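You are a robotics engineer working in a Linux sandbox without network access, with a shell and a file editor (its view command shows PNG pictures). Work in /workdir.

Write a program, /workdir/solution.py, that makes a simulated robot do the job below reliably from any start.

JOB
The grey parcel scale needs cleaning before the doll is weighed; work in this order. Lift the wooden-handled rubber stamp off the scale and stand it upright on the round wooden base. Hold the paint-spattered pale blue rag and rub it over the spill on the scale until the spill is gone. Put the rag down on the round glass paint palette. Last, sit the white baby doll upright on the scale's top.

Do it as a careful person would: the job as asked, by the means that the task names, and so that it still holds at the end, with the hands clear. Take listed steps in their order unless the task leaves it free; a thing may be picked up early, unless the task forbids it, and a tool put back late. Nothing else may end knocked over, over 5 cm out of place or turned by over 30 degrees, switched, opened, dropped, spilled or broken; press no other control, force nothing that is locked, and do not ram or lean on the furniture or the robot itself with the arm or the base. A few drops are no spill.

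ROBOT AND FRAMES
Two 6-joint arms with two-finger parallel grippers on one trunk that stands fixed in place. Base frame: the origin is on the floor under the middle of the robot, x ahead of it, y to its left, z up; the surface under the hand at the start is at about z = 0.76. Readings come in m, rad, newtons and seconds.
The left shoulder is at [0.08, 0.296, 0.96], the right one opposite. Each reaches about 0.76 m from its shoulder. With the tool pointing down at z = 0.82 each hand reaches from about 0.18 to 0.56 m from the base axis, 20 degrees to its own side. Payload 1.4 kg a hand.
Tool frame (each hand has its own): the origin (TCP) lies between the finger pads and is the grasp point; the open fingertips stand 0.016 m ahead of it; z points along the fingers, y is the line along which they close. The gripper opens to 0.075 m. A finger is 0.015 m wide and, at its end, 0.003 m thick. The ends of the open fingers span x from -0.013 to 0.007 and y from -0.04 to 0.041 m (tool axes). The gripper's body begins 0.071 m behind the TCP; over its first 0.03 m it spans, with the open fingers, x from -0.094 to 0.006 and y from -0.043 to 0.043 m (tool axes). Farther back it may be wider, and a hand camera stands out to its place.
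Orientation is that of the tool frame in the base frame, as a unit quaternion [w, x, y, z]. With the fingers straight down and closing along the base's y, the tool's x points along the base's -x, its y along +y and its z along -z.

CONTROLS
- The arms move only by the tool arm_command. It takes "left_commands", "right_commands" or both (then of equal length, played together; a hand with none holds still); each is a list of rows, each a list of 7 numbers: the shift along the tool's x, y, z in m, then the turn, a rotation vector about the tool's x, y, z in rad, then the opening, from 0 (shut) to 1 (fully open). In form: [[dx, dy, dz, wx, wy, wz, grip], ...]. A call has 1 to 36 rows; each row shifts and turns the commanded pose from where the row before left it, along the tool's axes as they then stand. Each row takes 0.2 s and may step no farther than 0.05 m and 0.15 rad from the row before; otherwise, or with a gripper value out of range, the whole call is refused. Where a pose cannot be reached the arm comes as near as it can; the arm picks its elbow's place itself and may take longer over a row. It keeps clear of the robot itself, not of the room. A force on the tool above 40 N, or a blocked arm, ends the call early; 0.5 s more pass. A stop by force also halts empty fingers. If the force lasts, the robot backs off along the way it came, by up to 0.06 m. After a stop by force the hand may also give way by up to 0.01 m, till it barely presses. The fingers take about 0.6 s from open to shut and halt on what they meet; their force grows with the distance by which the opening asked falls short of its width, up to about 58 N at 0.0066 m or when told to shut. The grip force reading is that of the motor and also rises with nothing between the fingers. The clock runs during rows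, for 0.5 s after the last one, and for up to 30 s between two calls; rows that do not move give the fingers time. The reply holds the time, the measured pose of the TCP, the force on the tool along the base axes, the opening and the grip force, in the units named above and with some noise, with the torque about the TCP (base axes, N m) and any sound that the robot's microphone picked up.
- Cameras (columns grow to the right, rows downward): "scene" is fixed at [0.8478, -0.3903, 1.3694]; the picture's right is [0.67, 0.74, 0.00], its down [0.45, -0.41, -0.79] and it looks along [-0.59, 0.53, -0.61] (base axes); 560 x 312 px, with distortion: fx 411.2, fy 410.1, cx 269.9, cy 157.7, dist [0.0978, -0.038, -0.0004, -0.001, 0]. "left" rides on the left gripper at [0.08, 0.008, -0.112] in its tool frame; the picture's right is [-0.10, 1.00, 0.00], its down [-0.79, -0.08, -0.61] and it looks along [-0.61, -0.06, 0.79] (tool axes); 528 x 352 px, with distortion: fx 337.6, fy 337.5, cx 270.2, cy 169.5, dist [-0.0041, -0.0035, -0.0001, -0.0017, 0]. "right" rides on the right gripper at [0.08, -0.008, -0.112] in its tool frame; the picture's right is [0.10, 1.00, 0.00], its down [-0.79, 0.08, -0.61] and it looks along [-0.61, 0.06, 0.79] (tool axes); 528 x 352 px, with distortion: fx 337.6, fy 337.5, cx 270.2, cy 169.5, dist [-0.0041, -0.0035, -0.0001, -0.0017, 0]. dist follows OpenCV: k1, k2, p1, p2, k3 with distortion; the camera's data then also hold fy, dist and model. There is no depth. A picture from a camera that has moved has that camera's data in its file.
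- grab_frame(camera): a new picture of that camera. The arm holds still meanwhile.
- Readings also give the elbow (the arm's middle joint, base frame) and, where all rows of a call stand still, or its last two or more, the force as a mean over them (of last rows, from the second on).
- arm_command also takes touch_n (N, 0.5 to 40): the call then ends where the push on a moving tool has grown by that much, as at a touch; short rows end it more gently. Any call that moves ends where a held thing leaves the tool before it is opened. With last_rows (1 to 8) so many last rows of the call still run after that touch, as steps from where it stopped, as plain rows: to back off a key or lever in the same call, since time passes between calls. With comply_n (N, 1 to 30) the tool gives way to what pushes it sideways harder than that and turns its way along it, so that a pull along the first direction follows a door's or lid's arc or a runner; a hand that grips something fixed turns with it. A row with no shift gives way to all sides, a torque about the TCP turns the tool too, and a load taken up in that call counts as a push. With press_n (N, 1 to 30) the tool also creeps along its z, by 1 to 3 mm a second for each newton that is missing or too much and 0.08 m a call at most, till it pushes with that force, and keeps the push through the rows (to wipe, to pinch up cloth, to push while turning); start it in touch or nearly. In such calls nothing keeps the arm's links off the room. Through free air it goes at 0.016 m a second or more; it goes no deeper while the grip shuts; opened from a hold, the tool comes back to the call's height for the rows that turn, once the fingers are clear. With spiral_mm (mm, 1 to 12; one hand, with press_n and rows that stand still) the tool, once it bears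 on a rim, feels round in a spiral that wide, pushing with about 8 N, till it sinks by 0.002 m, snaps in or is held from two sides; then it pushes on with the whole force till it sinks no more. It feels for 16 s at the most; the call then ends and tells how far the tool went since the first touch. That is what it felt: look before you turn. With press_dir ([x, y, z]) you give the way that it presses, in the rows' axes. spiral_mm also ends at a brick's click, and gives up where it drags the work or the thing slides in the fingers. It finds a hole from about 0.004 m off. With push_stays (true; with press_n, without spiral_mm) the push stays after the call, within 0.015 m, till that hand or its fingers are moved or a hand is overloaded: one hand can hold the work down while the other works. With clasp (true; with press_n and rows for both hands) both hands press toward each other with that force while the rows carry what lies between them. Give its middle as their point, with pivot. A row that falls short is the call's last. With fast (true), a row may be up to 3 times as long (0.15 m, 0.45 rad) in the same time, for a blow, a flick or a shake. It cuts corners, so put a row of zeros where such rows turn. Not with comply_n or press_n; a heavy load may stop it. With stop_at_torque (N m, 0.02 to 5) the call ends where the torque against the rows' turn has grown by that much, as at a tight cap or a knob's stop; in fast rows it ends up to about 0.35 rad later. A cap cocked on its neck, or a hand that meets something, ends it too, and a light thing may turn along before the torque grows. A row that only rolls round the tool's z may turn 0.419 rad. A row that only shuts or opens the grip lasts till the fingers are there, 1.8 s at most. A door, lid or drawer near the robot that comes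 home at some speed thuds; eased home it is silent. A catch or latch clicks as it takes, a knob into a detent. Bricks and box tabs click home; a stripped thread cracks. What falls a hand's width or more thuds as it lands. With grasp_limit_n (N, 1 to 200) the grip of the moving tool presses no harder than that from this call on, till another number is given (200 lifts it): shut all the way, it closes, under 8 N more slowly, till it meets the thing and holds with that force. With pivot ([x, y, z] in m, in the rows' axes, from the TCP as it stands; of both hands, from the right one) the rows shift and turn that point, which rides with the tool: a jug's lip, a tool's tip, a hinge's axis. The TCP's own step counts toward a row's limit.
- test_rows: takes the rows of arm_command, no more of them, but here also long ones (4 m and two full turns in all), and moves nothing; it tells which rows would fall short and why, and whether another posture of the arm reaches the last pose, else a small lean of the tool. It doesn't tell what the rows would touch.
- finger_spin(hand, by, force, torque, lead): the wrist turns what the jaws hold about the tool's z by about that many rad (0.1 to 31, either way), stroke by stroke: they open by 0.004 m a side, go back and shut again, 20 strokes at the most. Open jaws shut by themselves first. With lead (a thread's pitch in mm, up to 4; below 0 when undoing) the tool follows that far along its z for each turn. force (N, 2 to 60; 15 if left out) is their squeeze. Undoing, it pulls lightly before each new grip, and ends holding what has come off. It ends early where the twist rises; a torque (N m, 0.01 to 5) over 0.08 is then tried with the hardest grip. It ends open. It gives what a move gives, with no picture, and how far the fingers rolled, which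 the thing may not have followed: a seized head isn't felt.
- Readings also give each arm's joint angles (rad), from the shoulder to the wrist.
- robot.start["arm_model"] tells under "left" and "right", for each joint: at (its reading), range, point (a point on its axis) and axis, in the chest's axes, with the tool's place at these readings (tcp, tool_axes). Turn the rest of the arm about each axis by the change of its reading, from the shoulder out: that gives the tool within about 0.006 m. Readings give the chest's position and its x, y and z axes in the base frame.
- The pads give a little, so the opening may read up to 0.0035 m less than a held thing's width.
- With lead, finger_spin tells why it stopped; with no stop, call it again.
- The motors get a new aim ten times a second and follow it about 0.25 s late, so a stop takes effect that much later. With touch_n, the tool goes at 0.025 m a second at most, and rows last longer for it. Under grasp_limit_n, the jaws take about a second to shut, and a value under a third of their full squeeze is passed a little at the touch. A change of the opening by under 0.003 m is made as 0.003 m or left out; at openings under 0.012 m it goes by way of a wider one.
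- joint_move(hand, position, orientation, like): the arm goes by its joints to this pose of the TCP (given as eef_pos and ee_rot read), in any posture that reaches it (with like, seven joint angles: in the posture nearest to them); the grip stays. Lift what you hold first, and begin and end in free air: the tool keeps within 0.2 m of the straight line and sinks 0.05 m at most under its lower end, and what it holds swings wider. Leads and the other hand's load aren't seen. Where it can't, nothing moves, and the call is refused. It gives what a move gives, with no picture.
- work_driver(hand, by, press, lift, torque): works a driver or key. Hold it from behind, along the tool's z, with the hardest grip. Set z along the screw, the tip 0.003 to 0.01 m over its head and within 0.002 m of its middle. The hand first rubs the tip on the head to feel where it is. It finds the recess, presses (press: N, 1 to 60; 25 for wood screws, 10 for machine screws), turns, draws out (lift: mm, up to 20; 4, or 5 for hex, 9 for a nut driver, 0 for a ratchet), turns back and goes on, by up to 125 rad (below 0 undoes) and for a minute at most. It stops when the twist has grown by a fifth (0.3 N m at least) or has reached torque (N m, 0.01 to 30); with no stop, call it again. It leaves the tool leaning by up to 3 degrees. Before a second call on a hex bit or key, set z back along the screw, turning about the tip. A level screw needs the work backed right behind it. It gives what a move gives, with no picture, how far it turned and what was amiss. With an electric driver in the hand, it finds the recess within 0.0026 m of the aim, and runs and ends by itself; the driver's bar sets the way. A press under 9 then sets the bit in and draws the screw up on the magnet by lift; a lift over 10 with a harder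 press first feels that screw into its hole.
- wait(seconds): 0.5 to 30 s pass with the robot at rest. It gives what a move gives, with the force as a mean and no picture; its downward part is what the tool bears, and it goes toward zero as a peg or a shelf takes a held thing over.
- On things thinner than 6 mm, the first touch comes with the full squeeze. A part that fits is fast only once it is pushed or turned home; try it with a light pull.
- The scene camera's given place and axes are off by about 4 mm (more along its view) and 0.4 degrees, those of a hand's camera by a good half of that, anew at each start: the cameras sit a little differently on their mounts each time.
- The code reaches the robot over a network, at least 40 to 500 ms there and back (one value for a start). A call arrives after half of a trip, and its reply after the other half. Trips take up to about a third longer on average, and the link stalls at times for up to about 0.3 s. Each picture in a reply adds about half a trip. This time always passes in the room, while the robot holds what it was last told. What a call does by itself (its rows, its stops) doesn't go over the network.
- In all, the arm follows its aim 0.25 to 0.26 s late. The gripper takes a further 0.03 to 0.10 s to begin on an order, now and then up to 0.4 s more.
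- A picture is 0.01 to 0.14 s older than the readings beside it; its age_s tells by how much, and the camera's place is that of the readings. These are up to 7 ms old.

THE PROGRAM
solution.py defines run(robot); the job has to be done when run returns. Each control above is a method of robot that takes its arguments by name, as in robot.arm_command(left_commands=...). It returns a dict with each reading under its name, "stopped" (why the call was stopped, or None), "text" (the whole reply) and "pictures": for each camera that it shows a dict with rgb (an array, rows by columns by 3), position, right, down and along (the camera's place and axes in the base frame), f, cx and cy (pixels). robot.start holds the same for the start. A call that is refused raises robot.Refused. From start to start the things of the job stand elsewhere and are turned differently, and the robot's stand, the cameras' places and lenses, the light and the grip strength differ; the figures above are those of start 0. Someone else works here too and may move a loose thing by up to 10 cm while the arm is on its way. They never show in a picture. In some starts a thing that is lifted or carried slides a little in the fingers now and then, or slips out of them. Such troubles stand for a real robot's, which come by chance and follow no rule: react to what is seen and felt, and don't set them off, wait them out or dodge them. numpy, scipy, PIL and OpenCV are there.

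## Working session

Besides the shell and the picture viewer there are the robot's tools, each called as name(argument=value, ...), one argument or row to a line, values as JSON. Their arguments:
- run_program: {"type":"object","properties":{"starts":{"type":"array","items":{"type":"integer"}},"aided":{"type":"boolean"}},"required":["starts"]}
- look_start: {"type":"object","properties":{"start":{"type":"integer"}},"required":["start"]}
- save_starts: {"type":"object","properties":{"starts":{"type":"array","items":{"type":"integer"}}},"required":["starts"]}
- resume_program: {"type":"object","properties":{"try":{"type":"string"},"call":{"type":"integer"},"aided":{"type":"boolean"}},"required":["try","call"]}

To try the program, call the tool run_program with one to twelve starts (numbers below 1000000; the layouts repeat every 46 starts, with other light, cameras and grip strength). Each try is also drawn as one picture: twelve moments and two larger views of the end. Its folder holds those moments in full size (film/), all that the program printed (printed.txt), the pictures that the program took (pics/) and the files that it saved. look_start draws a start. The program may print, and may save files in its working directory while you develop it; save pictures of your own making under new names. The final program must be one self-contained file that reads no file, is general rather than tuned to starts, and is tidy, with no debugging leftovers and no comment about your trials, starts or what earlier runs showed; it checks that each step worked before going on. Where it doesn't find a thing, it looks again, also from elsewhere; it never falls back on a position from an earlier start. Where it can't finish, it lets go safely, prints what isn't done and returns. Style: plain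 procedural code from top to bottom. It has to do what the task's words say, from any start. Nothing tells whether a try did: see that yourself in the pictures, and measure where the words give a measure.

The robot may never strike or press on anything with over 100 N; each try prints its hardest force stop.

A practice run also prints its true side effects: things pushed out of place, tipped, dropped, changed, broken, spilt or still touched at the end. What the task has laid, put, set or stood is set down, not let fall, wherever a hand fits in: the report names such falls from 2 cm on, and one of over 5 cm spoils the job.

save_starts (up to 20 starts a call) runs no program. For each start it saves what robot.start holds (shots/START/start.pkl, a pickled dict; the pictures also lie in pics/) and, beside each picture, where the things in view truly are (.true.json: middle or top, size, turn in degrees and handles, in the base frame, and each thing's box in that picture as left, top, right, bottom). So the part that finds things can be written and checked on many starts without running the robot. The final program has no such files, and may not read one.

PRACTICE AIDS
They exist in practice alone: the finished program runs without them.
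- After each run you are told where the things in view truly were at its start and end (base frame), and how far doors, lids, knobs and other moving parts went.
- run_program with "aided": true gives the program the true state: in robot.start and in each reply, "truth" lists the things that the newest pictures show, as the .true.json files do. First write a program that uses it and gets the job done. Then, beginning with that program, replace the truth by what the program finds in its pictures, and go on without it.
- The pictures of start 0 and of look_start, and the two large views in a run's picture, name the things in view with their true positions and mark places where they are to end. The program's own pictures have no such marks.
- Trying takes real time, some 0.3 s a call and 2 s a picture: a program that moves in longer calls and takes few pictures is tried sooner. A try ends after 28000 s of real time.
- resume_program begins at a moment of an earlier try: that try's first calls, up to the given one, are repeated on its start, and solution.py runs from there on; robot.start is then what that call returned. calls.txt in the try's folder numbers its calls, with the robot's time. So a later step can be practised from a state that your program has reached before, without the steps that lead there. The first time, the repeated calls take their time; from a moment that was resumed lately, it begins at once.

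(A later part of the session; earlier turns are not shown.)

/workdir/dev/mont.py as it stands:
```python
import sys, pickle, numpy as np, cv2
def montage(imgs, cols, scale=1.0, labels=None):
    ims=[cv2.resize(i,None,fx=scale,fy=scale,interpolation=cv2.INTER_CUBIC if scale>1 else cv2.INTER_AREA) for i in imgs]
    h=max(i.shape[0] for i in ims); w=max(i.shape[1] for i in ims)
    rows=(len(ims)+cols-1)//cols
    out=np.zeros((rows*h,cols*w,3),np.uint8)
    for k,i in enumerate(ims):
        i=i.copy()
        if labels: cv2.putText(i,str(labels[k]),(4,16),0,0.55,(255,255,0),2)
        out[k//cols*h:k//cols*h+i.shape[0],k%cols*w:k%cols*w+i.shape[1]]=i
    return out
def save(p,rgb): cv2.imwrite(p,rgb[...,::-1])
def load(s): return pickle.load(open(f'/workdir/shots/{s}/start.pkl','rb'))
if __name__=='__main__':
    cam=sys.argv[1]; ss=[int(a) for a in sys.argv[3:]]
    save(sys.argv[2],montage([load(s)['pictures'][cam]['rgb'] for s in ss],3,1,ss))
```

```bash
cd /workdir; cat > solution.py <<'E'
import time, pickle
import numpy as np
def run(robot):
    print([a for a in dir(robot) if not a.startswith('_')])
    s=robot.start
    print([k for k in s])
    def show(n,r):
        print('==',n,r['text'], 'pics',list(r['pictures']),'stopped',r['stopped'], [k for k in r if k not in s])
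    def short(n,r):
        print('==',n,r['clock'],r['right_eef_pos'],r['right_ee_rot'],r['right_wrist_force'],list(r['pictures']))
    r=robot.arm_command(right_commands=[[0,0,0,0,0,0,1]]); show('still',r)
    for i in range(3):
        r=robot.arm_command(right_commands=[[0,0,0,0,0,0,1]]); short('still',r)
    r=robot.arm_command(right_commands=[[-0.03,0,0,0,0,0,1]]*3); short('fwd 9',r)
    r=robot.arm_command(right_commands=[[0,0,0,0,0,0,1]]); short('still',r)
    r=robot.arm_command(right_commands=[[0.03,0,0,0,0,0,1]]*3); short('back 9',r)
    for i in range(4):
        r=robot.arm_command(right_commands=[[0,0.002,0,0,0,0,1]]); short('y 2mm',r)
    r=robot.arm_command(right_commands=[[0,0,-0.02,0,0,0,1]]*3); short('up 6',r)
    r=robot.arm_command(right_commands=[[0,0,0.02,0,0,0,1]]*3); short('down 6',r)
    r=robot.grab_frame(camera='right'); print(r.keys(), r['text'])
    r=robot.wait(seconds=0.5); show('wait',r)
    r=robot.test_rows(right_commands=[[-0.4,0,0,0,0,0,1]]); print(r['text'])
    r=robot.joint_move(hand='right',position=[0.3,-0.25,0.98],orientation=[0,0,1,0]); show('jm',r)
    r=robot.arm_command(right_commands=[[0,0,0,0,0,0,1]]); short('still',r)
    r=robot.arm_command(right_commands=[[0,0,0,0,0,0,0]]); show('shut',r)
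    r=robot.grab_frame(camera='right')
    r=robot.grab_frame(camera='scene')
E
```

```text
(no output)
```

run_program(
  starts=[0],
  aided=true,
)

```text
start 0: the program ran to its end; ended at 16 s after 21 calls; force stops 0; side effects: none; picture: runs/002_start0/film.png
truly, at the start (base frame, m): rubber stamp middle [0.349, 0.114, 0.817], turned -11.0 degrees; display base top [0.501, -0.034, 0.771], turned 106.0 degrees; paint rag middle [0.253, 0.358, 0.761], its own corners [[0.143, 0.451, 0.761], [0.158, 0.254, 0.761], [0.356, 0.268, 0.761], [0.341, 0.465, 0.761]], 100% lying open; glass lid palette middle [0.493, 0.36, 0.768], turned -159.0 degrees; baby doll middle [0.23, -0.223, 0.795], turned -106.0 degrees; parcel scale pan top [0.298, 0.12, 0.778], turned -90.0 degrees; doll head middle [0.232, -0.224, 0.86], turned to -0.0 degrees (shut 0.0, open 90.0); parcel scale tare button middle [0.194, 0.065, 0.779], slid to -0.0 (shut 0.0, open 0.002); doll left arm middle [0.257, -0.195, 0.805], turned to -0.0 degrees (shut 0.0, open 60.0); parcel scale middle [0.28, 0.12, 0.769], turned -90.0 degrees; doll left leg middle [0.267, -0.207, 0.771], turned to 0.0 degrees (shut 0.0, open 80.0); doll right arm middle [0.238, -0.261, 0.805], turned to -0.0 degrees (shut 0.0, open 60.0); doll right leg middle [0.253, -0.256, 0.771], turned to 0.0 degrees (shut 0.0, open 80.0); display base middle [0.501, -0.034, 0.766], turned 106.0 degrees; moss bag middle [0.529, 0.09, 0.77]; silicone finger cap middle [0.448, 0.508, 0.767], turned 161.0 degrees
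truly, at the end (base frame, m): rubber stamp middle [0.349, 0.114, 0.817], turned -11.0 degrees; display base top [0.501, -0.034, 0.771], turned 106.0 degrees; paint rag middle [0.253, 0.358, 0.761], its own corners [[0.143, 0.451, 0.761], [0.158, 0.254, 0.761], [0.356, 0.268, 0.761], [0.341, 0.465, 0.761]], 100% lying open; glass lid palette middle [0.493, 0.36, 0.768], turned -159.0 degrees; baby doll middle [0.23, -0.223, 0.795], turned -106.0 degrees; parcel scale pan top [0.298, 0.12, 0.778], turned -90.0 degrees; doll head middle [0.232, -0.224, 0.86], turned to -0.0 degrees (shut 0.0, open 90.0); doll right arm middle [0.238, -0.261, 0.805], turned to -0.0 degrees (shut 0.0, open 60.0); doll left arm middle [0.257, -0.195, 0.805], turned to -0.0 degrees (shut 0.0, open 60.0); doll right leg middle [0.253, -0.256, 0.771], turned to 0.0 degrees (shut 0.0, open 80.0); doll left leg middle [0.267, -0.207, 0.771], turned to 0.0 degrees (shut 0.0, open 80.0); parcel scale middle [0.28, 0.12, 0.769], turned -90.0 degrees; parcel scale tare button middle [0.194, 0.065, 0.779], slid to -0.0 (shut 0.0, open 0.002); moss bag middle [0.529, 0.09, 0.77]; display base middle [0.501, -0.034, 0.766], turned 106.0 degrees; silicone finger cap middle [0.448, 0.508, 0.767], turned 161.0 degrees
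truly, parts that move: doll head turns from 0 (shut) to 90 (open) degrees: -0 at the start, -0 to -0 on the way, -0 at the end; parcel scale tare button slides from 0 (shut) to 2 (open) mm: -0 at the start, -0 to -0 on the way, -0 at the end; doll left arm turns from 0 (shut) to 60 (open) degrees: -0 at the start, -0 to -0 on the way, -0 at the end; doll left leg turns from 0 (shut) to 80 (open) degrees: 0 at the start, 0 to 0 on the way, 0 at the end; doll right arm turns from 0 (shut) to 60 (open) degrees: -0 at the start, -0 to -0 on the way, -0 at the end; doll right leg turns from 0 (shut) to 80 (open) degrees: 0 at the start, 0 to 0 on the way, 0 at the end
os: [0.2615, -0.0169, 0.9583]
right_ee_rot: [0.002, -0.002, 1.0, 0.008]
right_wrist_force: [2.6, 1.7, 0.6]
right_mean force: [2.17, 1.38, 1.48]
right_wrist_torque: [-0.01, 0.05, 0.01]
right_opening: 0.075
right_finger_force: 0.1
right_joint angles: [0.853, 0.386, 0.0, 1.449, 1.293, 1.564, 0.852]
right_elbow: [0.1379, -0.21, 1.205]
chest position: [0.0001, 0.0001, 0.9599]
chest axes: [[1.0, 0.0, 0.0], [0.0, 1.0, 0.0], [0.0, 0.0, 1.0]] pics [] stopped None ['left_mean force', 'right_mean force']
right hand would fall short: row 1 (row 1: joint 4 at its end (1 is at the shoulder); short by 0.28 m and 0.0 rad; no clear posture reaches the last pose from here)
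== jm clock: 13.8
left_eef_pos: [0.3114, 0.2411, 1.0086]
left_ee_rot: [-0.001, -0.001, 1.0, -0.004]
left_wrist_force: [0.1, 0.7, -0.4]
left_wrist_torque: [0.01, 0.02, 0.0]
left_opening: 0.075
left_finger_force: 0.1
left_joint angles: [0.192, 0.113, 0.0, 1.592, 1.436, 1.564, 0.194]
left_elbow: [0.109, 0.2901, 1.222]
right_eef_pos: [0.3034, -0.2498, 0.9791]
right_ee_rot: [0.004, 0.001, 1.0, -0.002]
right_wrist_force: [3.3, 1.7, 1.2]
right_wrist_torque: [-0.02, -0.07, -0.06]
right_opening: 0.075
right_finger_force: 0.1
right_joint angles: [0.176, 0.068, 0.0, 1.759, 1.307, 1.576, 0.176]
right_elbow: [0.0971, -0.2929, 1.2229]
chest position: [0.0001, 0.0001, 0.9599]
chest axes: [[1.0, -0.0001, 0.0], [0.0001, 1.0, 0.0], [0.0, 0.0, 1.0]] pics [] stopped None []
== still 14.6 [0.3034, -0.2499, 0.979] [0.004, 0.001, 1.0, -0.002] [3.5, 1.0, 1.0] []
== shut clock: 15.8
left_eef_pos: [0.3114, 0.2413, 1.0086]
left_ee_rot: [-0.001, -0.001, 1.0, -0.004]
left_wrist_force: [-0.1, 0.0, -0.4]
left_mean force: [0.13, 0.39, -0.02]
left_wrist_torque: [0.02, 0.01, 0.0]
left_opening: 0.075
left_finger_force: 0.0
left_joint angles: [0.192, 0.113, 0.0, 1.592, 1.436, 1.564, 0.194]
left_elbow: [0.109, 0.2901, 1.222]
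right_eef_pos: [0.3029, -0.2501, 0.979]
right_ee_rot: [0.003, 0.001, 1.0, -0.002]
right_wrist_force: [1.7, 0.6, 0.9]
right_mean force: [1.32, 0.95, 0.42]
right_wrist_torque: [-0.07, -0.07, -0.04]
right_opening: 0.0
right_finger_force: 44.1
right_joint angles: [0.175, 0.068, 0.0, 1.759, 1.311, 1.576, 0.178]
right_elbow: [0.0971, -0.2929, 1.2229]
right joints allow a turn about the tool's z of: [1.92, -2.269]
chest position: [0.0001, 0.0001, 0.9599]
chest axes: [[1.0, 0.0, 0.0], [0.0, 1.0, 0.0], [0.0, 0.0, 1.0]] pics [] stopped None ['left_mean force', 'right_mean force', "right joints allow a turn about the tool's z of"]
```

```bash
cd /workdir; ls runs/002_start0 runs/002_start0/*/; grep -E "^==|^\[|dict_keys" runs/002_start0/printed.txt | cut -c1-400; cat runs/002_start0/calls.txt | cut -c1-150
```

```text
runs/002_start0:
calls.txt
film
film.png
pics
printed.txt
solution.py

runs/002_start0/film/:
00_0s.png
01_0s.png
02_5s.png
03_5s.png
04_10s.png
05_10s.png
06_16s.png
07_16s.png
08_16s.png
09_16s.png
10_16s.png
11_16s.png

runs/002_start0/pics/:
000_left.json
000_left.png
000_right.json
000_right.png
000_scene.json
000_scene.png
016_right.json
016_right.png
023_right.json
023_right.png
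024_scene.json
024_scene.png
['Refused', 'start']
['stopped', 'text', 'clock', 'left_eef_pos', 'left_ee_rot', 'left_wrist_force', 'left_wrist_torque', 'left_opening', 'left_finger_force', 'left_joint angles', 'left_elbow', 'right_eef_pos', 'right_ee_rot', 'right_wrist_force', 'right_wrist_torque', 'right_opening', 'right_finger_force', 'right_joint angles', 'right_elbow', 'chest position', 'chest axes', 'truth', 'pictures', 'arm_model']
== still clock: 0.8
== still 1.5 [0.271, -0.0253, 0.9841] [-0.001, -0.002, 1.0, 0.005] [-0.9, -1.1, 0.8] []
== still 2.3 [0.271, -0.0253, 0.9841] [-0.001, -0.002, 1.0, 0.005] [-0.6, 0.3, -1.0] []
== still 3.1 [0.271, -0.0253, 0.9841] [-0.001, -0.002, 1.0, 0.005] [-1.0, 0.0, -0.1] []
== fwd 9 4.2 [0.3485, -0.0255, 0.9834] [0.007, 0.0, 1.0, 0.01] [-4.8, -2.9, -2.1] []
== still 5.0 [0.3486, -0.0256, 0.9835] [0.007, 0.0, 1.0, 0.01] [-4.9, -3.3, -3.0] []
== back 9 6.2 [0.2626, -0.0275, 0.9796] [-0.001, -0.002, 1.0, 0.004] [3.9, 4.2, 3.1] []
== y 2mm 7.0 [0.2618, -0.0268, 0.9794] [-0.001, -0.002, 1.0, 0.004] [2.5, 2.3, 0.1] []
== y 2mm 7.7 [0.2603, -0.0253, 0.9796] [-0.001, -0.002, 1.0, 0.004] [-2.3, -3.2, -2.0] []
== y 2mm 8.5 [0.2613, -0.0228, 0.9821] [0.003, -0.001, 1.0, 0.009] [-2.4, -3.3, -2.4] []
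== y 2mm 9.3 [0.2605, -0.0207, 0.983] [0.004, -0.002, 1.0, 0.011] [-3.3, -2.6, -2.6] []
== up 6 10.2 [0.2599, -0.0203, 1.0189] [0.004, -0.002, 1.0, 0.011] [-2.8, -5.4, -4.2] []
== down 6 11.4 [0.2615, -0.0168, 0.9583] [0.002, -0.002, 1.0, 0.008] [1.4, 0.2, 0.4] []
dict_keys(['stopped', 'text', 'taken', 'truth', 'pictures']) taken
== wait clock: 12.6
== jm clock: 13.8
== still 14.6 [0.3034, -0.2499, 0.979] [0.004, 0.001, 1.0, -0.002] [3.5, 1.0, 1.0] []
== shut clock: 15.8
1 0.8 s arm_command
2 1.5 s arm_command
3 2.3 s arm_command
4 3.1 s arm_command
5 4.2 s arm_command
6 5.0 s arm_command
7 6.2 s arm_command
8 7.0 s arm_command
9 7.7 s arm_command
10 8.5 s arm_command
11 9.3 s arm_command
12 10.2 s arm_command
13 11.4 s arm_command
14 11.5 s grab_frame
15 12.6 s wait
16 12.6 s test_rows
17 13.8 s joint_move
18 14.6 s arm_command
19 15.8 s arm_command
20 15.8 s grab_frame
21 15.9 s grab_frame
```

View /workdir/runs/002_start0/film.png

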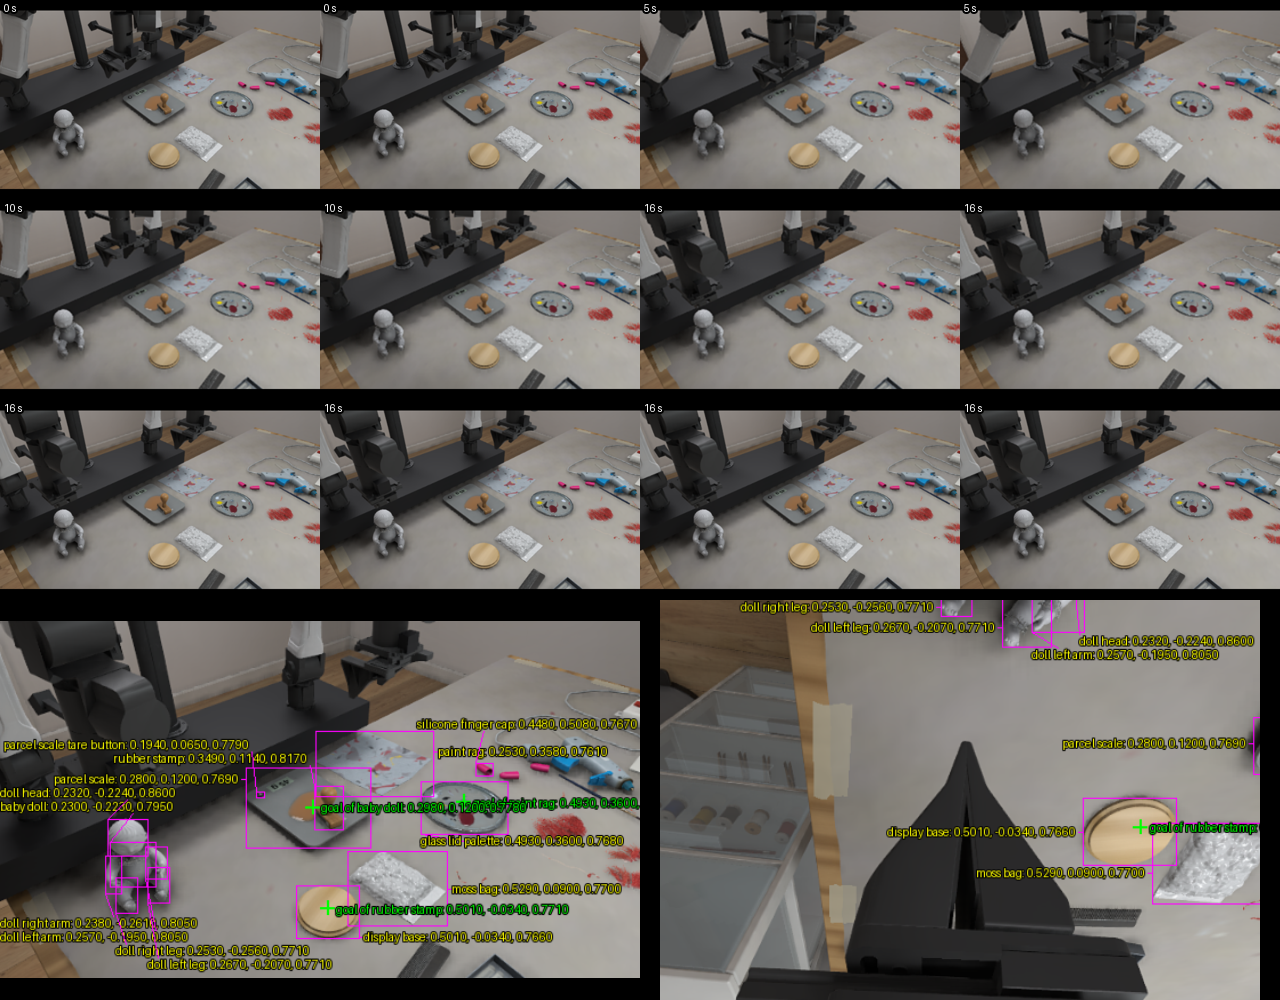

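```bash
cd /workdir; cat > dev/lib0.py <<'E'
import time, pickle
import numpy as np
from scipy.spatial.transform import Rotation as Rot
S={}
def rv(v): return Rot.from_rotvec(v).as_matrix()
def tool(yaw,lean): return rv([0,0,yaw])@rv([0,-lean,0])@np.diag([-1.,1,-1])
def note(r):
    S['r']={**S.get('r',{}),**r}; return r
def pose(h):
    r=S['r']; w,x,y,z=r[h+'_ee_rot']
    return np.array(r[h+'_eef_pos']),Rot.from_quat([x,y,z,w]).as_matrix()
def rows_to(p0,R0,p,R,g,step=0.03,turn=0.12):
    w=Rot.from_matrix(R0.T@R).as_rotvec()
    n=int(max(1,np.ceil(np.linalg.norm(p-p0)/step),np.ceil(np.linalg.norm(w)/turn)))
    return [[*((R0@rv(w*i/n)).T@(p-p0)/n),*(w/n),g] for i in range(n)]
def send(h,rows,**k):
    for i in range(0,len(rows),36):
        r=note(S['robot'].arm_command(**{h+'_commands':[[float(a) for a in x] for x in rows[i:i+36]]},**k))
        if r['stopped']: print('   stopped:',r['stopped']); break
    return r
def go(h,p,R=None,g=None,step=0.03,fix=0,**k):
    if g is not None: S[h]=g
    p0,R0=pose(h); R=R0 if R is None else R; p=np.array(p,float)
    r=send(h,rows_to(p0,R0,p,R,S[h],step),**k)
    for i in range(fix):
        p0,R0=pose(h)
        if np.linalg.norm(p0-p)<0.0015: break
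        r=send(h,rows_to(p0,R0,p,R,S[h],step))
    return r
def rep(h,n=''):
    p,R=pose(h); r=S['r']
    print(f"{r['clock']:6.1f} {n:14s}",h,p.round(4),'z',R[:,2].round(3),'F',r[h+'_wrist_force'],'open',r[h+'_opening'],r[h+'_finger_force'])
def snap(c,tag=''):
    r=S['robot'].grab_frame(camera=c)
    S['shots'].append(dict(cam=c,tag=tag,pic=r['pictures'][c],truth=r.get('truth'),r={k:v for k,v in S['r'].items() if k not in('pictures','truth','arm_model')}))
    return r
def thing(r,name,key='centre'):
    T=r['truth']; T=T['things'] if isinstance(T,dict) else T
    for t in T:
        if t['name']==name and key in t: return t
def init(robot):
    S.clear(); S.update(robot=robot,left=1,right=1,shots=[]); note(robot.start)
def dump(): pickle.dump(S['shots'],open('shots.pkl','wb'))
BASE={'left':np.array([0.06,0.3]),'right':np.array([0.06,-0.3])}
def radial(h,p): return np.arctan2(p[1]-BASE[h][1],p[0]-BASE[h][0])
E
cat dev/lib0.py - > solution.py <<'E'
def run(robot):
    init(robot); h='right'
    go(h,[0.3,-0.1,0.95],tool(0,0)); rep(h,'to .3 -.1 .95')
    for d in ([0.05,0,0],[-0.05,0,0],[0.05,0,0],[-0.05,0,0],[0,0.05,0],[0,-0.05,0],[0,0,-0.04],[0,0,0.04],[0,0,-0.04],[0,0,0.04]):
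        send(h,[[-d[0]/2,d[1]/2,-d[2]/2,0,0,0,1]]*2); rep(h,str(d))
    for i in range(5):
        send(h,[[-0.002,0,0,0,0,0,1]]); rep(h,'+2mm x')
    for i in range(5):
        send(h,[[0,0,0.002,0,0,0,1]]); rep(h,'-2mm z')
    for p,y,l in (([0.26,0.08,0.95],0,0),([0.26,0.08,0.95],0.6,0),([0.26,0.08,0.95],1.1,0),([0.3,0.05,0.95],0.9,0.3),([0.22,0.02,0.95],0.9,0),([0.3,0.08,0.89],0.9,0),([0.3,0.08,0.89],0.9,0.4),([0.2,-0.05,0.98],0.9,0)):
        if y==0: go('left',[0.25,0.42,0.99],tool(0.4,0))
        go(h,p,tool(y,l)); rep(h,'pre'); go(h,p,tool(y,l),fix=2); rep(h,str(p)); snap(h)
    go(h,[0.25,-0.4,0.99],tool(-0.4,0)); h='left'
    for p,y,l in (([0.26,0.12,0.95],0,0),([0.26,0.12,0.95],-0.6,0),([0.26,0.12,0.95],-1.1,0),([0.3,0.15,0.95],-0.6,0.3),([0.22,0.2,0.95],-0.6,0),([0.3,0.16,0.89],-0.6,0),([0.3,0.16,0.89],-0.6,0.4),([0.2,0.25,0.98],-0.6,0)):
        go(h,p,tool(y,l)); rep(h,'pre'); go(h,p,tool(y,l),fix=2); rep(h,str(p)); snap(h)
    go('left',[0.25,0.42,0.99],tool(0.4,0)); r=snap('scene'); print(type(r['truth']))
    dump()
E
```

```text
(no output)
```

run_program(
  starts=[0],
  aided=true,
)

```text
start 0: the program ran to its end; ended at 72 s after 81 calls; force stops 0; side effects: none; picture: runs/003_start0/film.png
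truly, at the start (base frame, m): rubber stamp middle [0.349, 0.114, 0.817], turned -11.0 degrees; display base top [0.501, -0.034, 0.771], turned 106.0 degrees; paint rag middle [0.253, 0.358, 0.761], its own corners [[0.143, 0.451, 0.761], [0.158, 0.254, 0.761], [0.356, 0.268, 0.761], [0.341, 0.465, 0.761]], 100% lying open; glass lid palette middle [0.493, 0.36, 0.768], turned -159.0 degrees; baby doll middle [0.23, -0.223, 0.795], turned -106.0 degrees; parcel scale pan top [0.298, 0.12, 0.778], turned -90.0 degrees; doll head middle [0.232, -0.224, 0.86], turned to -0.0 degrees (shut 0.0, open 90.0); parcel scale tare button middle [0.194, 0.065, 0.779], slid to -0.0 (shut 0.0, open 0.002); doll left arm middle [0.257, -0.195, 0.805], turned to -0.0 degrees (shut 0.0, open 60.0); parcel scale middle [0.28, 0.12, 0.769], turned -90.0 degrees; doll left leg middle [0.267, -0.207, 0.771], turned to 0.0 degrees (shut 0.0, open 80.0); doll right arm middle [0.238, -0.261, 0.805], turned to -0.0 degrees (shut 0.0, open 60.0); doll right leg middle [0.253, -0.256, 0.771], turned to 0.0 degrees (shut 0.0, open 80.0); display base middle [0.501, -0.034, 0.766], turned 106.0 degrees; moss bag middle [0.529, 0.09, 0.77]; silicone finger cap middle [0.448, 0.508, 0.767], turned 161.0 degrees
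truly, at the end (base frame, m): rubber stamp middle [0.349, 0.114, 0.817], turned -11.0 degrees; display base top [0.501, -0.034, 0.771], turned 106.0 degrees; paint rag middle [0.253, 0.358, 0.761], its own corners [[0.143, 0.451, 0.761], [0.158, 0.254, 0.761], [0.356, 0.268, 0.761], [0.341, 0.465, 0.761]], 100% lying open; glass lid palette middle [0.493, 0.36, 0.768], turned -159.0 degrees; baby doll middle [0.23, -0.223, 0.795], turned -106.0 degrees; parcel scale pan top [0.298, 0.12, 0.778], turned -90.0 degrees; doll head middle [0.232, -0.224, 0.86], turned to -0.0 degrees (shut 0.0, open 90.0); doll right arm middle [0.238, -0.261, 0.805], turned to -0.0 degrees (shut 0.0, open 60.0); doll right leg middle [0.253, -0.256, 0.771], turned to 0.0 degrees (shut 0.0, open 80.0); doll left arm middle [0.257, -0.195, 0.805], turned to -0.0 degrees (shut 0.0, open 60.0); doll left leg middle [0.267, -0.207, 0.771], turned to 0.0 degrees (shut 0.0, open 80.0); silicone finger cap middle [0.448, 0.508, 0.767], turned 161.0 degrees; silicone finger cap middle [0.5, 0.523, 0.767], turned -137.0 degrees; parcel scale middle [0.28, 0.12, 0.769], turned -90.0 degrees; silicone finger cap middle [0.53, 0.601, 0.767], turned -161.0 degrees; parcel scale tare button middle [0.194, 0.065, 0.779], slid to -0.0 (shut 0.0, open 0.002)
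truly, parts that move: doll head turns from 0 (shut) to 90 (open) degrees: -0 at the start, -0 to -0 on the way, -0 at the end; parcel scale tare button slides from 0 (shut) to 2 (open) mm: -0 at the start, -0 to -0 on the way, -0 at the end; doll left arm turns from 0 (shut) to 60 (open) degrees: -0 at the start, -0 to -0 on the way, -0 at the end; doll left leg turns from 0 (shut) to 80 (open) degrees: 0 at the start, 0 to 0 on the way, 0 at the end; doll right arm turns from 0 (shut) to 60 (open) degrees: -0 at the start, -0 to -0 on the way, -0 at the end; doll right leg turns from 0 (shut) to 80 (open) degrees: 0 at the start, 0 to 0 on the way, 0 at the end
, -3.4, 0.5] open 0.075 0.0
  38.5 pre            right [0.2961 0.0844 0.8903] z [ 0.003  0.004 -1.   ] F [-6.6, -9.6, -2.1] open 0.075 0.1
  40.8 [0.3, 0.08, 0.89] right [0.3003 0.0795 0.8888] z [-0.003 -0.004 -1.   ] F [1.7, 2.5, -1.8] open 0.075 0.0
  42.2 pre            right [0.3021 0.0788 0.8902] z [ 0.234  0.305 -0.923] F [4.7, 6.2, 1.1] open 0.075 0.0
  43.0 [0.3, 0.08, 0.89] right [0.2994 0.0796 0.8896] z [ 0.24   0.304 -0.922] F [5.8, 6.5, 0.5] open 0.075 0.0
  45.1 pre            right [ 0.2028 -0.049   0.9796] z [ 0.022  0.006 -1.   ] F [1.1, 2.1, -1.4] open 0.075 0.0
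  45.8 [0.2, -0.05, 0.98] right [ 0.1989 -0.0501  0.9804] z [-0.001  0.002 -1.   ] F [0.8, 0.9, -0.3] open 0.075 0.1
  51.7 pre            left [0.2594 0.122  0.9496] z [-0.004 -0.004 -1.   ] F [-3.6, 4.0, -2.3] open 0.075 0.0
  52.5 [0.26, 0.12, 0.95] left [0.261  0.1193 0.9498] z [ 0.002 -0.004 -1.   ] F [-3.0, 4.4, -2.2] open 0.075 0.1
  54.1 pre            left [0.2598 0.1198 0.9496] z [ 0.002  0.001 -1.   ] F [-2.2, 3.2, -1.9] open 0.075 0.1
  54.9 [0.26, 0.12, 0.95] left [0.2608 0.1198 0.9496] z [-0.002  0.007 -1.   ] F [-2.8, 2.2, -1.7] open 0.075 0.1
  56.5 pre            left [0.261  0.1183 0.9485] z [-0.002  0.001 -1.   ] F [2.4, -1.3, 1.2] open 0.075 0.0
  57.3 [0.26, 0.12, 0.95] left [0.2601 0.1196 0.9504] z [ 0.004 -0.005 -1.   ] F [4.2, -2.5, 2.1] open 0.075 0.0
  59.0 pre            left [0.2988 0.15   0.9505] z [ 0.234 -0.159 -0.959] F [2.5, -3.7, 1.6] open 0.075 0.0
  59.8 [0.3, 0.15, 0.95] left [0.3    0.1495 0.9491] z [ 0.248 -0.167 -0.954] F [3.7, -4.1, 1.6] open 0.075 0.0
  61.3 pre            left [0.2224 0.2007 0.949 ] z [ 0.001 -0.009 -1.   ] F [3.4, -2.4, 1.5] open 0.075 0.1
  62.1 [0.22, 0.2, 0.95] left [0.2193 0.2009 0.9502] z [ 0.001 -0.002 -1.   ] F [-0.3, 0.3, -0.7] open 0.075 0.0
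  63.5 pre            left [0.2967 0.1592 0.8925] z [-0.003  0.003 -1.   ] F [-4.3, 2.0, -1.7] open 0.075 0.1
  64.3 [0.3, 0.16, 0.89] left [0.3009 0.1609 0.8896] z [-0.001 -0.002 -1.   ] F [-4.6, 0.4, -1.4] open 0.075 0.2
  65.8 pre            left [0.3016 0.1592 0.8892] z [ 0.321 -0.21  -0.924] F [4.9, -3.2, 0.3] open 0.075 0.1
  66.6 [0.3, 0.16, 0.89] left [0.2995 0.1603 0.8893] z [ 0.323 -0.223 -0.92 ] F [1.7, -1.6, 0.7] open 0.075 0.0
  68.4 pre            left [0.1988 0.2496 0.9767] z [-0.006 -0.006 -1.   ] F [1.2, -2.5, -0.5] open 0.075 0.0
  69.2 [0.2, 0.25, 0.98] left [0.2004 0.2503 0.9799] z [ 0.002 -0.001 -1.   ] F [-0.4, -0.2, -1.2] open 0.075 0.2
<class 'list'>
```

```bash
cd /workdir; head -42 runs/003_start0/printed.txt | cut -c1-130; ls runs/003_start0; cd dev; python3 -c "
import pickle
from mont import *
S=pickle.load(open('../runs/003_start0/shots.pkl','rb'))
save('m1.png',montage([s['pic']['rgb'] for s in S[:16]],4,0.75,list(range(16))))"
```

```text
   1.2 to .3 -.1 .95  right [ 0.2981 -0.0984  0.9479] z [-0.008 -0.004 -1.   ] F [4.3, 2.9, 2.7] open 0.075 0.1
   2.1 [0.05, 0, 0]   right [ 0.3486 -0.0993  0.952 ] z [ 0.006  0.006 -1.   ] F [-6.6, -3.9, -3.0] open 0.075 0.0
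   3.1 [-0.05, 0, 0]  right [ 0.3004 -0.1004  0.9485] z [-0.006 -0.004 -1.   ] F [5.0, 2.8, 1.4] open 0.075 0.0
   4.1 [0.05, 0, 0]   right [ 0.3492 -0.0993  0.9514] z [ 0.006  0.006 -1.   ] F [-6.1, -1.7, -1.8] open 0.075 0.1
   5.0 [-0.05, 0, 0]  right [ 0.3024 -0.1017  0.9468] z [-0.006 -0.004 -1.   ] F [4.5, 2.5, 0.6] open 0.075 0.1
   6.0 [0, 0.05, 0]   right [ 0.3007 -0.0521  0.9494] z [ 0.006  0.006 -1.   ] F [-5.3, -5.3, -2.8] open 0.075 0.1
   7.0 [0, -0.05, 0]  right [ 0.3006 -0.0985  0.9485] z [-0.008 -0.004 -1.   ] F [5.3, 4.6, 2.3] open 0.075 0.2
   8.0 [0, 0, -0.04]  right [ 0.3006 -0.0985  0.9149] z [ 0.01   0.008 -1.   ] F [-0.5, 0.7, 2.1] open 0.075 0.0
   8.9 [0, 0, 0.04]   right [ 0.2984 -0.1012  0.9446] z [-0.014 -0.008 -1.   ] F [-0.5, 0.1, -2.5] open 0.075 0.0
   9.9 [0, 0, -0.04]  right [ 0.3004 -0.0996  0.9152] z [ 0.01   0.008 -1.   ] F [1.1, 0.0, 3.0] open 0.075 0.0
  10.9 [0, 0, 0.04]   right [ 0.2999 -0.1016  0.9458] z [-0.01  -0.006 -1.   ] F [1.9, 2.4, -1.4] open 0.075 0.0
  11.6 +2mm x         right [ 0.3011 -0.1007  0.9473] z [-0.008 -0.004 -1.   ] F [-1.6, -1.5, -1.8] open 0.075 0.1
  12.4 +2mm x         right [ 0.3029 -0.1001  0.9485] z [-0.002  0.    -1.   ] F [-2.0, -0.6, -1.1] open 0.075 0.1
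  13.2 +2mm x         right [ 0.3056 -0.0995  0.9509] z [ 0.006  0.004 -1.   ] F [-4.2, -0.4, -0.6] open 0.075 0.0
  13.9 +2mm x         right [ 0.3069 -0.0997  0.9505] z [ 0.006  0.004 -1.   ] F [-4.0, -1.6, -2.3] open 0.075 0.0
  14.7 +2mm x         right [ 0.3088 -0.0999  0.9515] z [ 0.006  0.004 -1.   ] F [-4.6, -1.5, -1.4] open 0.075 0.0
  15.5 -2mm z         right [ 0.3095 -0.0992  0.9509] z [ 0.006  0.006 -1.   ] F [-1.8, 0.0, -0.8] open 0.075 0.1
  16.2 -2mm z         right [ 0.3099 -0.099   0.9505] z [ 0.006  0.006 -1.   ] F [-1.0, 0.1, 0.9] open 0.075 0.0
  17.0 -2mm z         right [ 0.3102 -0.0992  0.948 ] z [ 0.008  0.008 -1.   ] F [0.2, -0.1, 1.2] open 0.075 0.0
  17.8 -2mm z         right [ 0.3102 -0.0994  0.9462] z [ 0.008  0.008 -1.   ] F [-0.6, 0.0, 2.6] open 0.075 0.0
  18.6 -2mm z         right [ 0.3104 -0.0994  0.944 ] z [ 0.008  0.008 -1.   ] F [-0.6, -0.1, 1.7] open 0.075 0.1
  22.5 pre            right [0.2587 0.0785 0.9473] z [-0.004  0.004 -1.   ] F [-4.0, -8.0, -3.0] open 0.075 0.1
  23.3 [0.26, 0.08, 0.95] right [0.2606 0.08   0.95  ] z [-0.002  0.    -1.   ] F [-6.1, -9.3, -3.4] open 0.075 0.1
  24.7 pre            right [0.2603 0.078  0.9481] z [ 0.003 -0.004 -1.   ] F [-4.2, -7.0, -2.4] open 0.075 0.0
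  27.4 [0.26, 0.08, 0.95] right [0.2593 0.0778 0.9478] z [ 0.005  0.01  -1.   ] F [2.9, 2.4, 1.4] open 0.075 0.1
  28.5 pre            right [0.2583 0.0766 0.9469] z [ 0.005  0.008 -1.   ] F [-0.8, -2.9, -0.3] open 0.075 0.1
  31.4 [0.26, 0.08, 0.95] right [0.2581 0.0765 0.9465] z [ 0.006  0.01  -1.   ] F [-5.4, -10.6, -4.4] open 0.075 0.0
  32.6 pre            right [0.2972 0.0525 0.9446] z [ 0.167  0.229 -0.959] F [3.8, 5.7, 1.5] open 0.075 0.1
  34.2 [0.3, 0.05, 0.95] right [0.3002 0.0494 0.9498] z [ 0.188  0.229 -0.955] F [-2.1, -3.6, -2.0] open 0.075 0.1
  35.5 pre            right [0.2245 0.0175 0.9565] z [ 0.014  0.011 -1.   ] F [-1.9, -4.5, -2.4] open 0.075 0.0
  37.0 [0.22, 0.02, 0.95] right [0.2192 0.02   0.9494] z [-0.003 -0.004 -1.   ] F [-1.9, -3.4, 0.5] open 0.075 0.0
  38.5 pre            right [0.2961 0.0844 0.8903] z [ 0.003  0.004 -1.   ] F [-6.6, -9.6, -2.1] open 0.075 0.1
  40.8 [0.3, 0.08, 0.89] right [0.3003 0.0795 0.8888] z [-0.003 -0.004 -1.   ] F [1.7, 2.5, -1.8] open 0.075 0.0
  42.2 pre            right [0.3021 0.0788 0.8902] z [ 0.234  0.305 -0.923] F [4.7, 6.2, 1.1] open 0.075 0.0
  43.0 [0.3, 0.08, 0.89] right [0.2994 0.0796 0.8896] z [ 0.24   0.304 -0.922] F [5.8, 6.5, 0.5] open 0.075 0.0
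  45.1 pre            right [ 0.2028 -0.049   0.9796] z [ 0.022  0.006 -1.   ] F [1.1, 2.1, -1.4] open 0.075 0.0
  45.8 [0.2, -0.05, 0.98] right [ 0.1989 -0.0501  0.9804] z [-0.001  0.002 -1.   ] F [0.8, 0.9, -0.3] open 0.075 0.1
  51.7 pre            left [0.2594 0.122  0.9496] z [-0.004 -0.004 -1.   ] F [-3.6, 4.0, -2.3] open 0.075 0.0
  52.5 [0.26, 0.12, 0.95] left [0.261  0.1193 0.9498] z [ 0.002 -0.004 -1.   ] F [-3.0, 4.4, -2.2] open 0.075 0.1
  54.1 pre            left [0.2598 0.1198 0.9496] z [ 0.002  0.001 -1.   ] F [-2.2, 3.2, -1.9] open 0.075 0.1
  54.9 [0.26, 0.12, 0.95] left [0.2608 0.1198 0.9496] z [-0.002  0.007 -1.   ] F [-2.8, 2.2, -1.7] open 0.075 0.1
  56.5 pre            left [0.261  0.1183 0.9485] z [-0.002  0.001 -1.   ] F [2.4, -1.3, 1.2] open 0.075 0.0
calls.txt
film
film.png
pics
printed.txt
shots.pkl
solution.py
```

View /workdir/dev/m1.png

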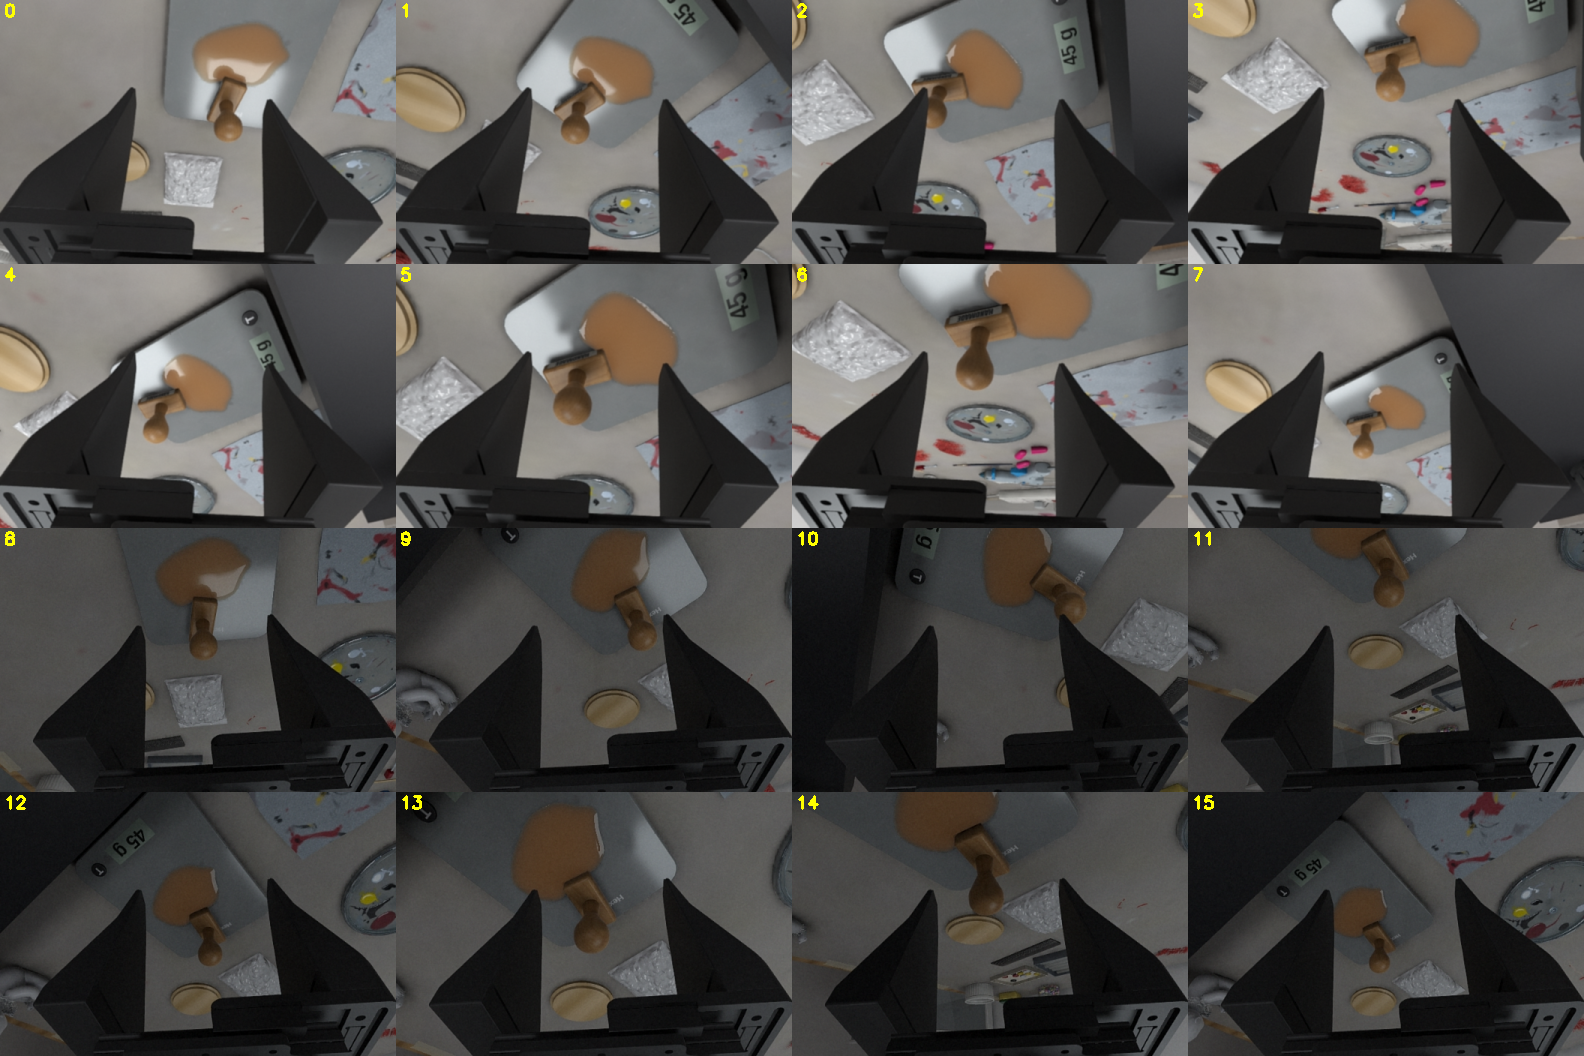

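```bash
cd /workdir; cat dev/lib0.py - > solution.py <<'E'
UP=np.array([0,0,1.])
def park(h):
    s=1 if h=='left' else -1
    p,R=pose(h)
    if p[2]<0.93: go(h,[p[0],p[1],0.94])
    go(h,[0.24,s*0.42,0.99],tool(s*0.4,0))
def run(robot):
    init(robot)
    park('left'); park('right')
    r=snap('scene')
    knob=np.array(thing(r,'rubber stamp')['handles'][0]); base=np.array(thing(r,'display base','top')['top'])
    pan=np.array(thing(r,'parcel scale pan','top')['top']); rag=np.array(thing(r,'paint rag')['centre'])
    pal=np.array(thing(r,'glass lid palette')['centre']); head=np.array(thing(r,'doll head')['centre']); dyaw=np.radians(thing(r,'baby doll')['yaw'])
    h='right'; lean=np.radians(25); R=tool(radial(h,knob),lean)
    go(h,knob+UP*0.1-R[:,2]*0.03,R,fix=1); snap(h,'stamp far')
    go(h,knob-R[:,2]*0.045,R,fix=2); snap(h,'stamp near')
    go(h,knob+R[:,2]*0.003,R,step=0.015,fix=2); snap(h,'stamp at'); rep(h,'at knob')
    S[h]=0; send(h,[[0,0,0,0,0,0,0]]*2,grasp_limit_n=25); rep(h,'shut'); snap(h,'stamp held')
    p0=pose(h)[0]
    go(h,p0+UP*0.04); r=snap(h,'stamp lifted'); rep(h,'lifted'); print(thing(r,'rubber stamp'))
    R=tool(radial(h,base),lean); t=base+UP*(p0[2]-0.778)
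    go(h,t+UP*0.04,R,fix=1); r=snap(h,'over base'); rep(h,'over'); print(thing(r,'rubber stamp'))
    go(h,t+UP*0.012,R,fix=1); 
    for i in range(8):
        send(h,[[*(R.T@[0,0,-0.003]),0,0,0,0]]); rep(h,'down')
    r=snap(h,'on base'); print(thing(r,'rubber stamp'))
    S[h]=1; send(h,[[0,0,0,0,0,0,1]]); rep(h,'open')
    go(h,pose(h)[0]-R[:,2]*0.05+UP*0.02); r=snap(h,'left on base'); print(thing(r,'rubber stamp'))
    park(h); snap('scene')
    h='left'; R=tool(radial(h,rag),0)
    go(h,rag+UP*0.12,R,g=0.8); snap(h,'rag far')
    go(h,rag+UP*0.03,R,fix=2); rep(h,'over rag')
    for i in range(10):
        send(h,[[0,0,0.003,0,0,0,0.8]]); rep(h,'down')
    snap(h,'rag at')
    S[h]=0; send(h,[[0,0,0,0,0,0,0]]*2,grasp_limit_n=200); rep(h,'shut'); snap(h,'rag shut')
    go(h,rag+UP*0.19); rep(h,'lifted'); snap(h,'rag up'); r=snap('scene'); print(thing(r,'paint rag'))
    R=tool(radial(h,pan),0)
    go(h,pan+UP*0.17,R); snap('scene')
    go(h,pan+UP*0.04,R,fix=1); rep(h,'over pan'); snap('scene'); snap(h)
    go(h,pan+UP*0.0,R,step=0.005,touch_n=4); rep(h,'touch'); snap('scene'); snap(h)
    for k in range(2):
        rows=[[0,0.02,0,0,0,0,0]]*2+[[0,-0.02,0,0,0,0,0]]*4+[[0,0.02,0,0,0,0,0]]*2+[[0.02,0,0,0,0,0,0]]*2+[[-0.02,0,0,0,0,0,0]]*4+[[0.02,0,0,0,0,0,0]]*2
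        r=send(h,rows,press_n=5); rep(h,'wiped'); print(r['text'][-200:]); snap('scene')
    go(h,pan+UP*0.17,R); snap('scene')
    R=tool(radial(h,pal),0.2)
    go(h,pal+UP*0.17,R); snap('scene'); snap(h)
    go(h,pal+UP*0.035,R,fix=1); snap('scene')
    S[h]=1; send(h,[[0,0,0,0,0,0,1]]); go(h,pal+UP*0.15); snap(h); park(h); r=snap('scene'); print(thing(r,'paint rag'))
    h='right'; lean=0.25; R=tool(radial(h,head),lean)
    go(h,head+UP*0.1,R,g=1,fix=1); snap(h,'doll far')
    go(h,head-R[:,2]*0.055,R,fix=2); snap(h,'doll near')
    go(h,head+R[:,2]*0.005,R,step=0.015,fix=2); snap(h,'doll at')
    S[h]=0; send(h,[[0,0,0,0,0,0,0]]*2,grasp_limit_n=20); rep(h,'shut'); snap(h,'doll held')
    p0=pose(h)[0]
    go(h,p0+UP*0.045); r=snap('scene'); rep(h,'lifted'); print(thing(r,'baby doll'))
    R=tool(radial(h,pan),lean); t=pan+UP*(p0[2]-0.76)
    go(h,t+UP*0.03,R,fix=1); r=snap('scene'); snap(h); print(thing(r,'baby doll'))
    go(h,t+UP*0.012,R,fix=1)
    for i in range(8):
        send(h,[[*(R.T@[0,0,-0.003]),0,0,0,0]]); rep(h,'down')
    S[h]=1; send(h,[[0,0,0,0,0,0,1]]); rep(h,'open')
    go(h,pose(h)[0]-R[:,2]*0.06); park(h); r=snap('scene'); print(thing(r,'baby doll'))
    dump()
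    print('end')
E
cat > dev/show.py <<'E'
import sys,pickle,glob
from mont import *
run=sorted(glob.glob('/workdir/runs/'+sys.argv[1]+'*'))[-1]
S=pickle.load(open(run+'/shots.pkl','rb'))
cams=sys.argv[2].split(','); cols=int(sys.argv[3]); sc=float(sys.argv[4])
idx=[i for i,s in enumerate(S) if s['cam'] in cams]
if len(sys.argv)>5: idx=[i for i in idx if int(sys.argv[5])<=i<=int(sys.argv[6])]
def br(im):
    m=np.percentile(im,97); return np.clip(im*(max(1,200/m)),0,255).astype(np.uint8)
save('/workdir/dev/m1.png' if 'scene' in cams else '/workdir/dev/m2.png',montage([br(S[i]['pic']['rgb']) for i in idx],cols,sc,[f"{i} {S[i]['tag']}" for i in idx]))
E
```

```text
(no output)
```

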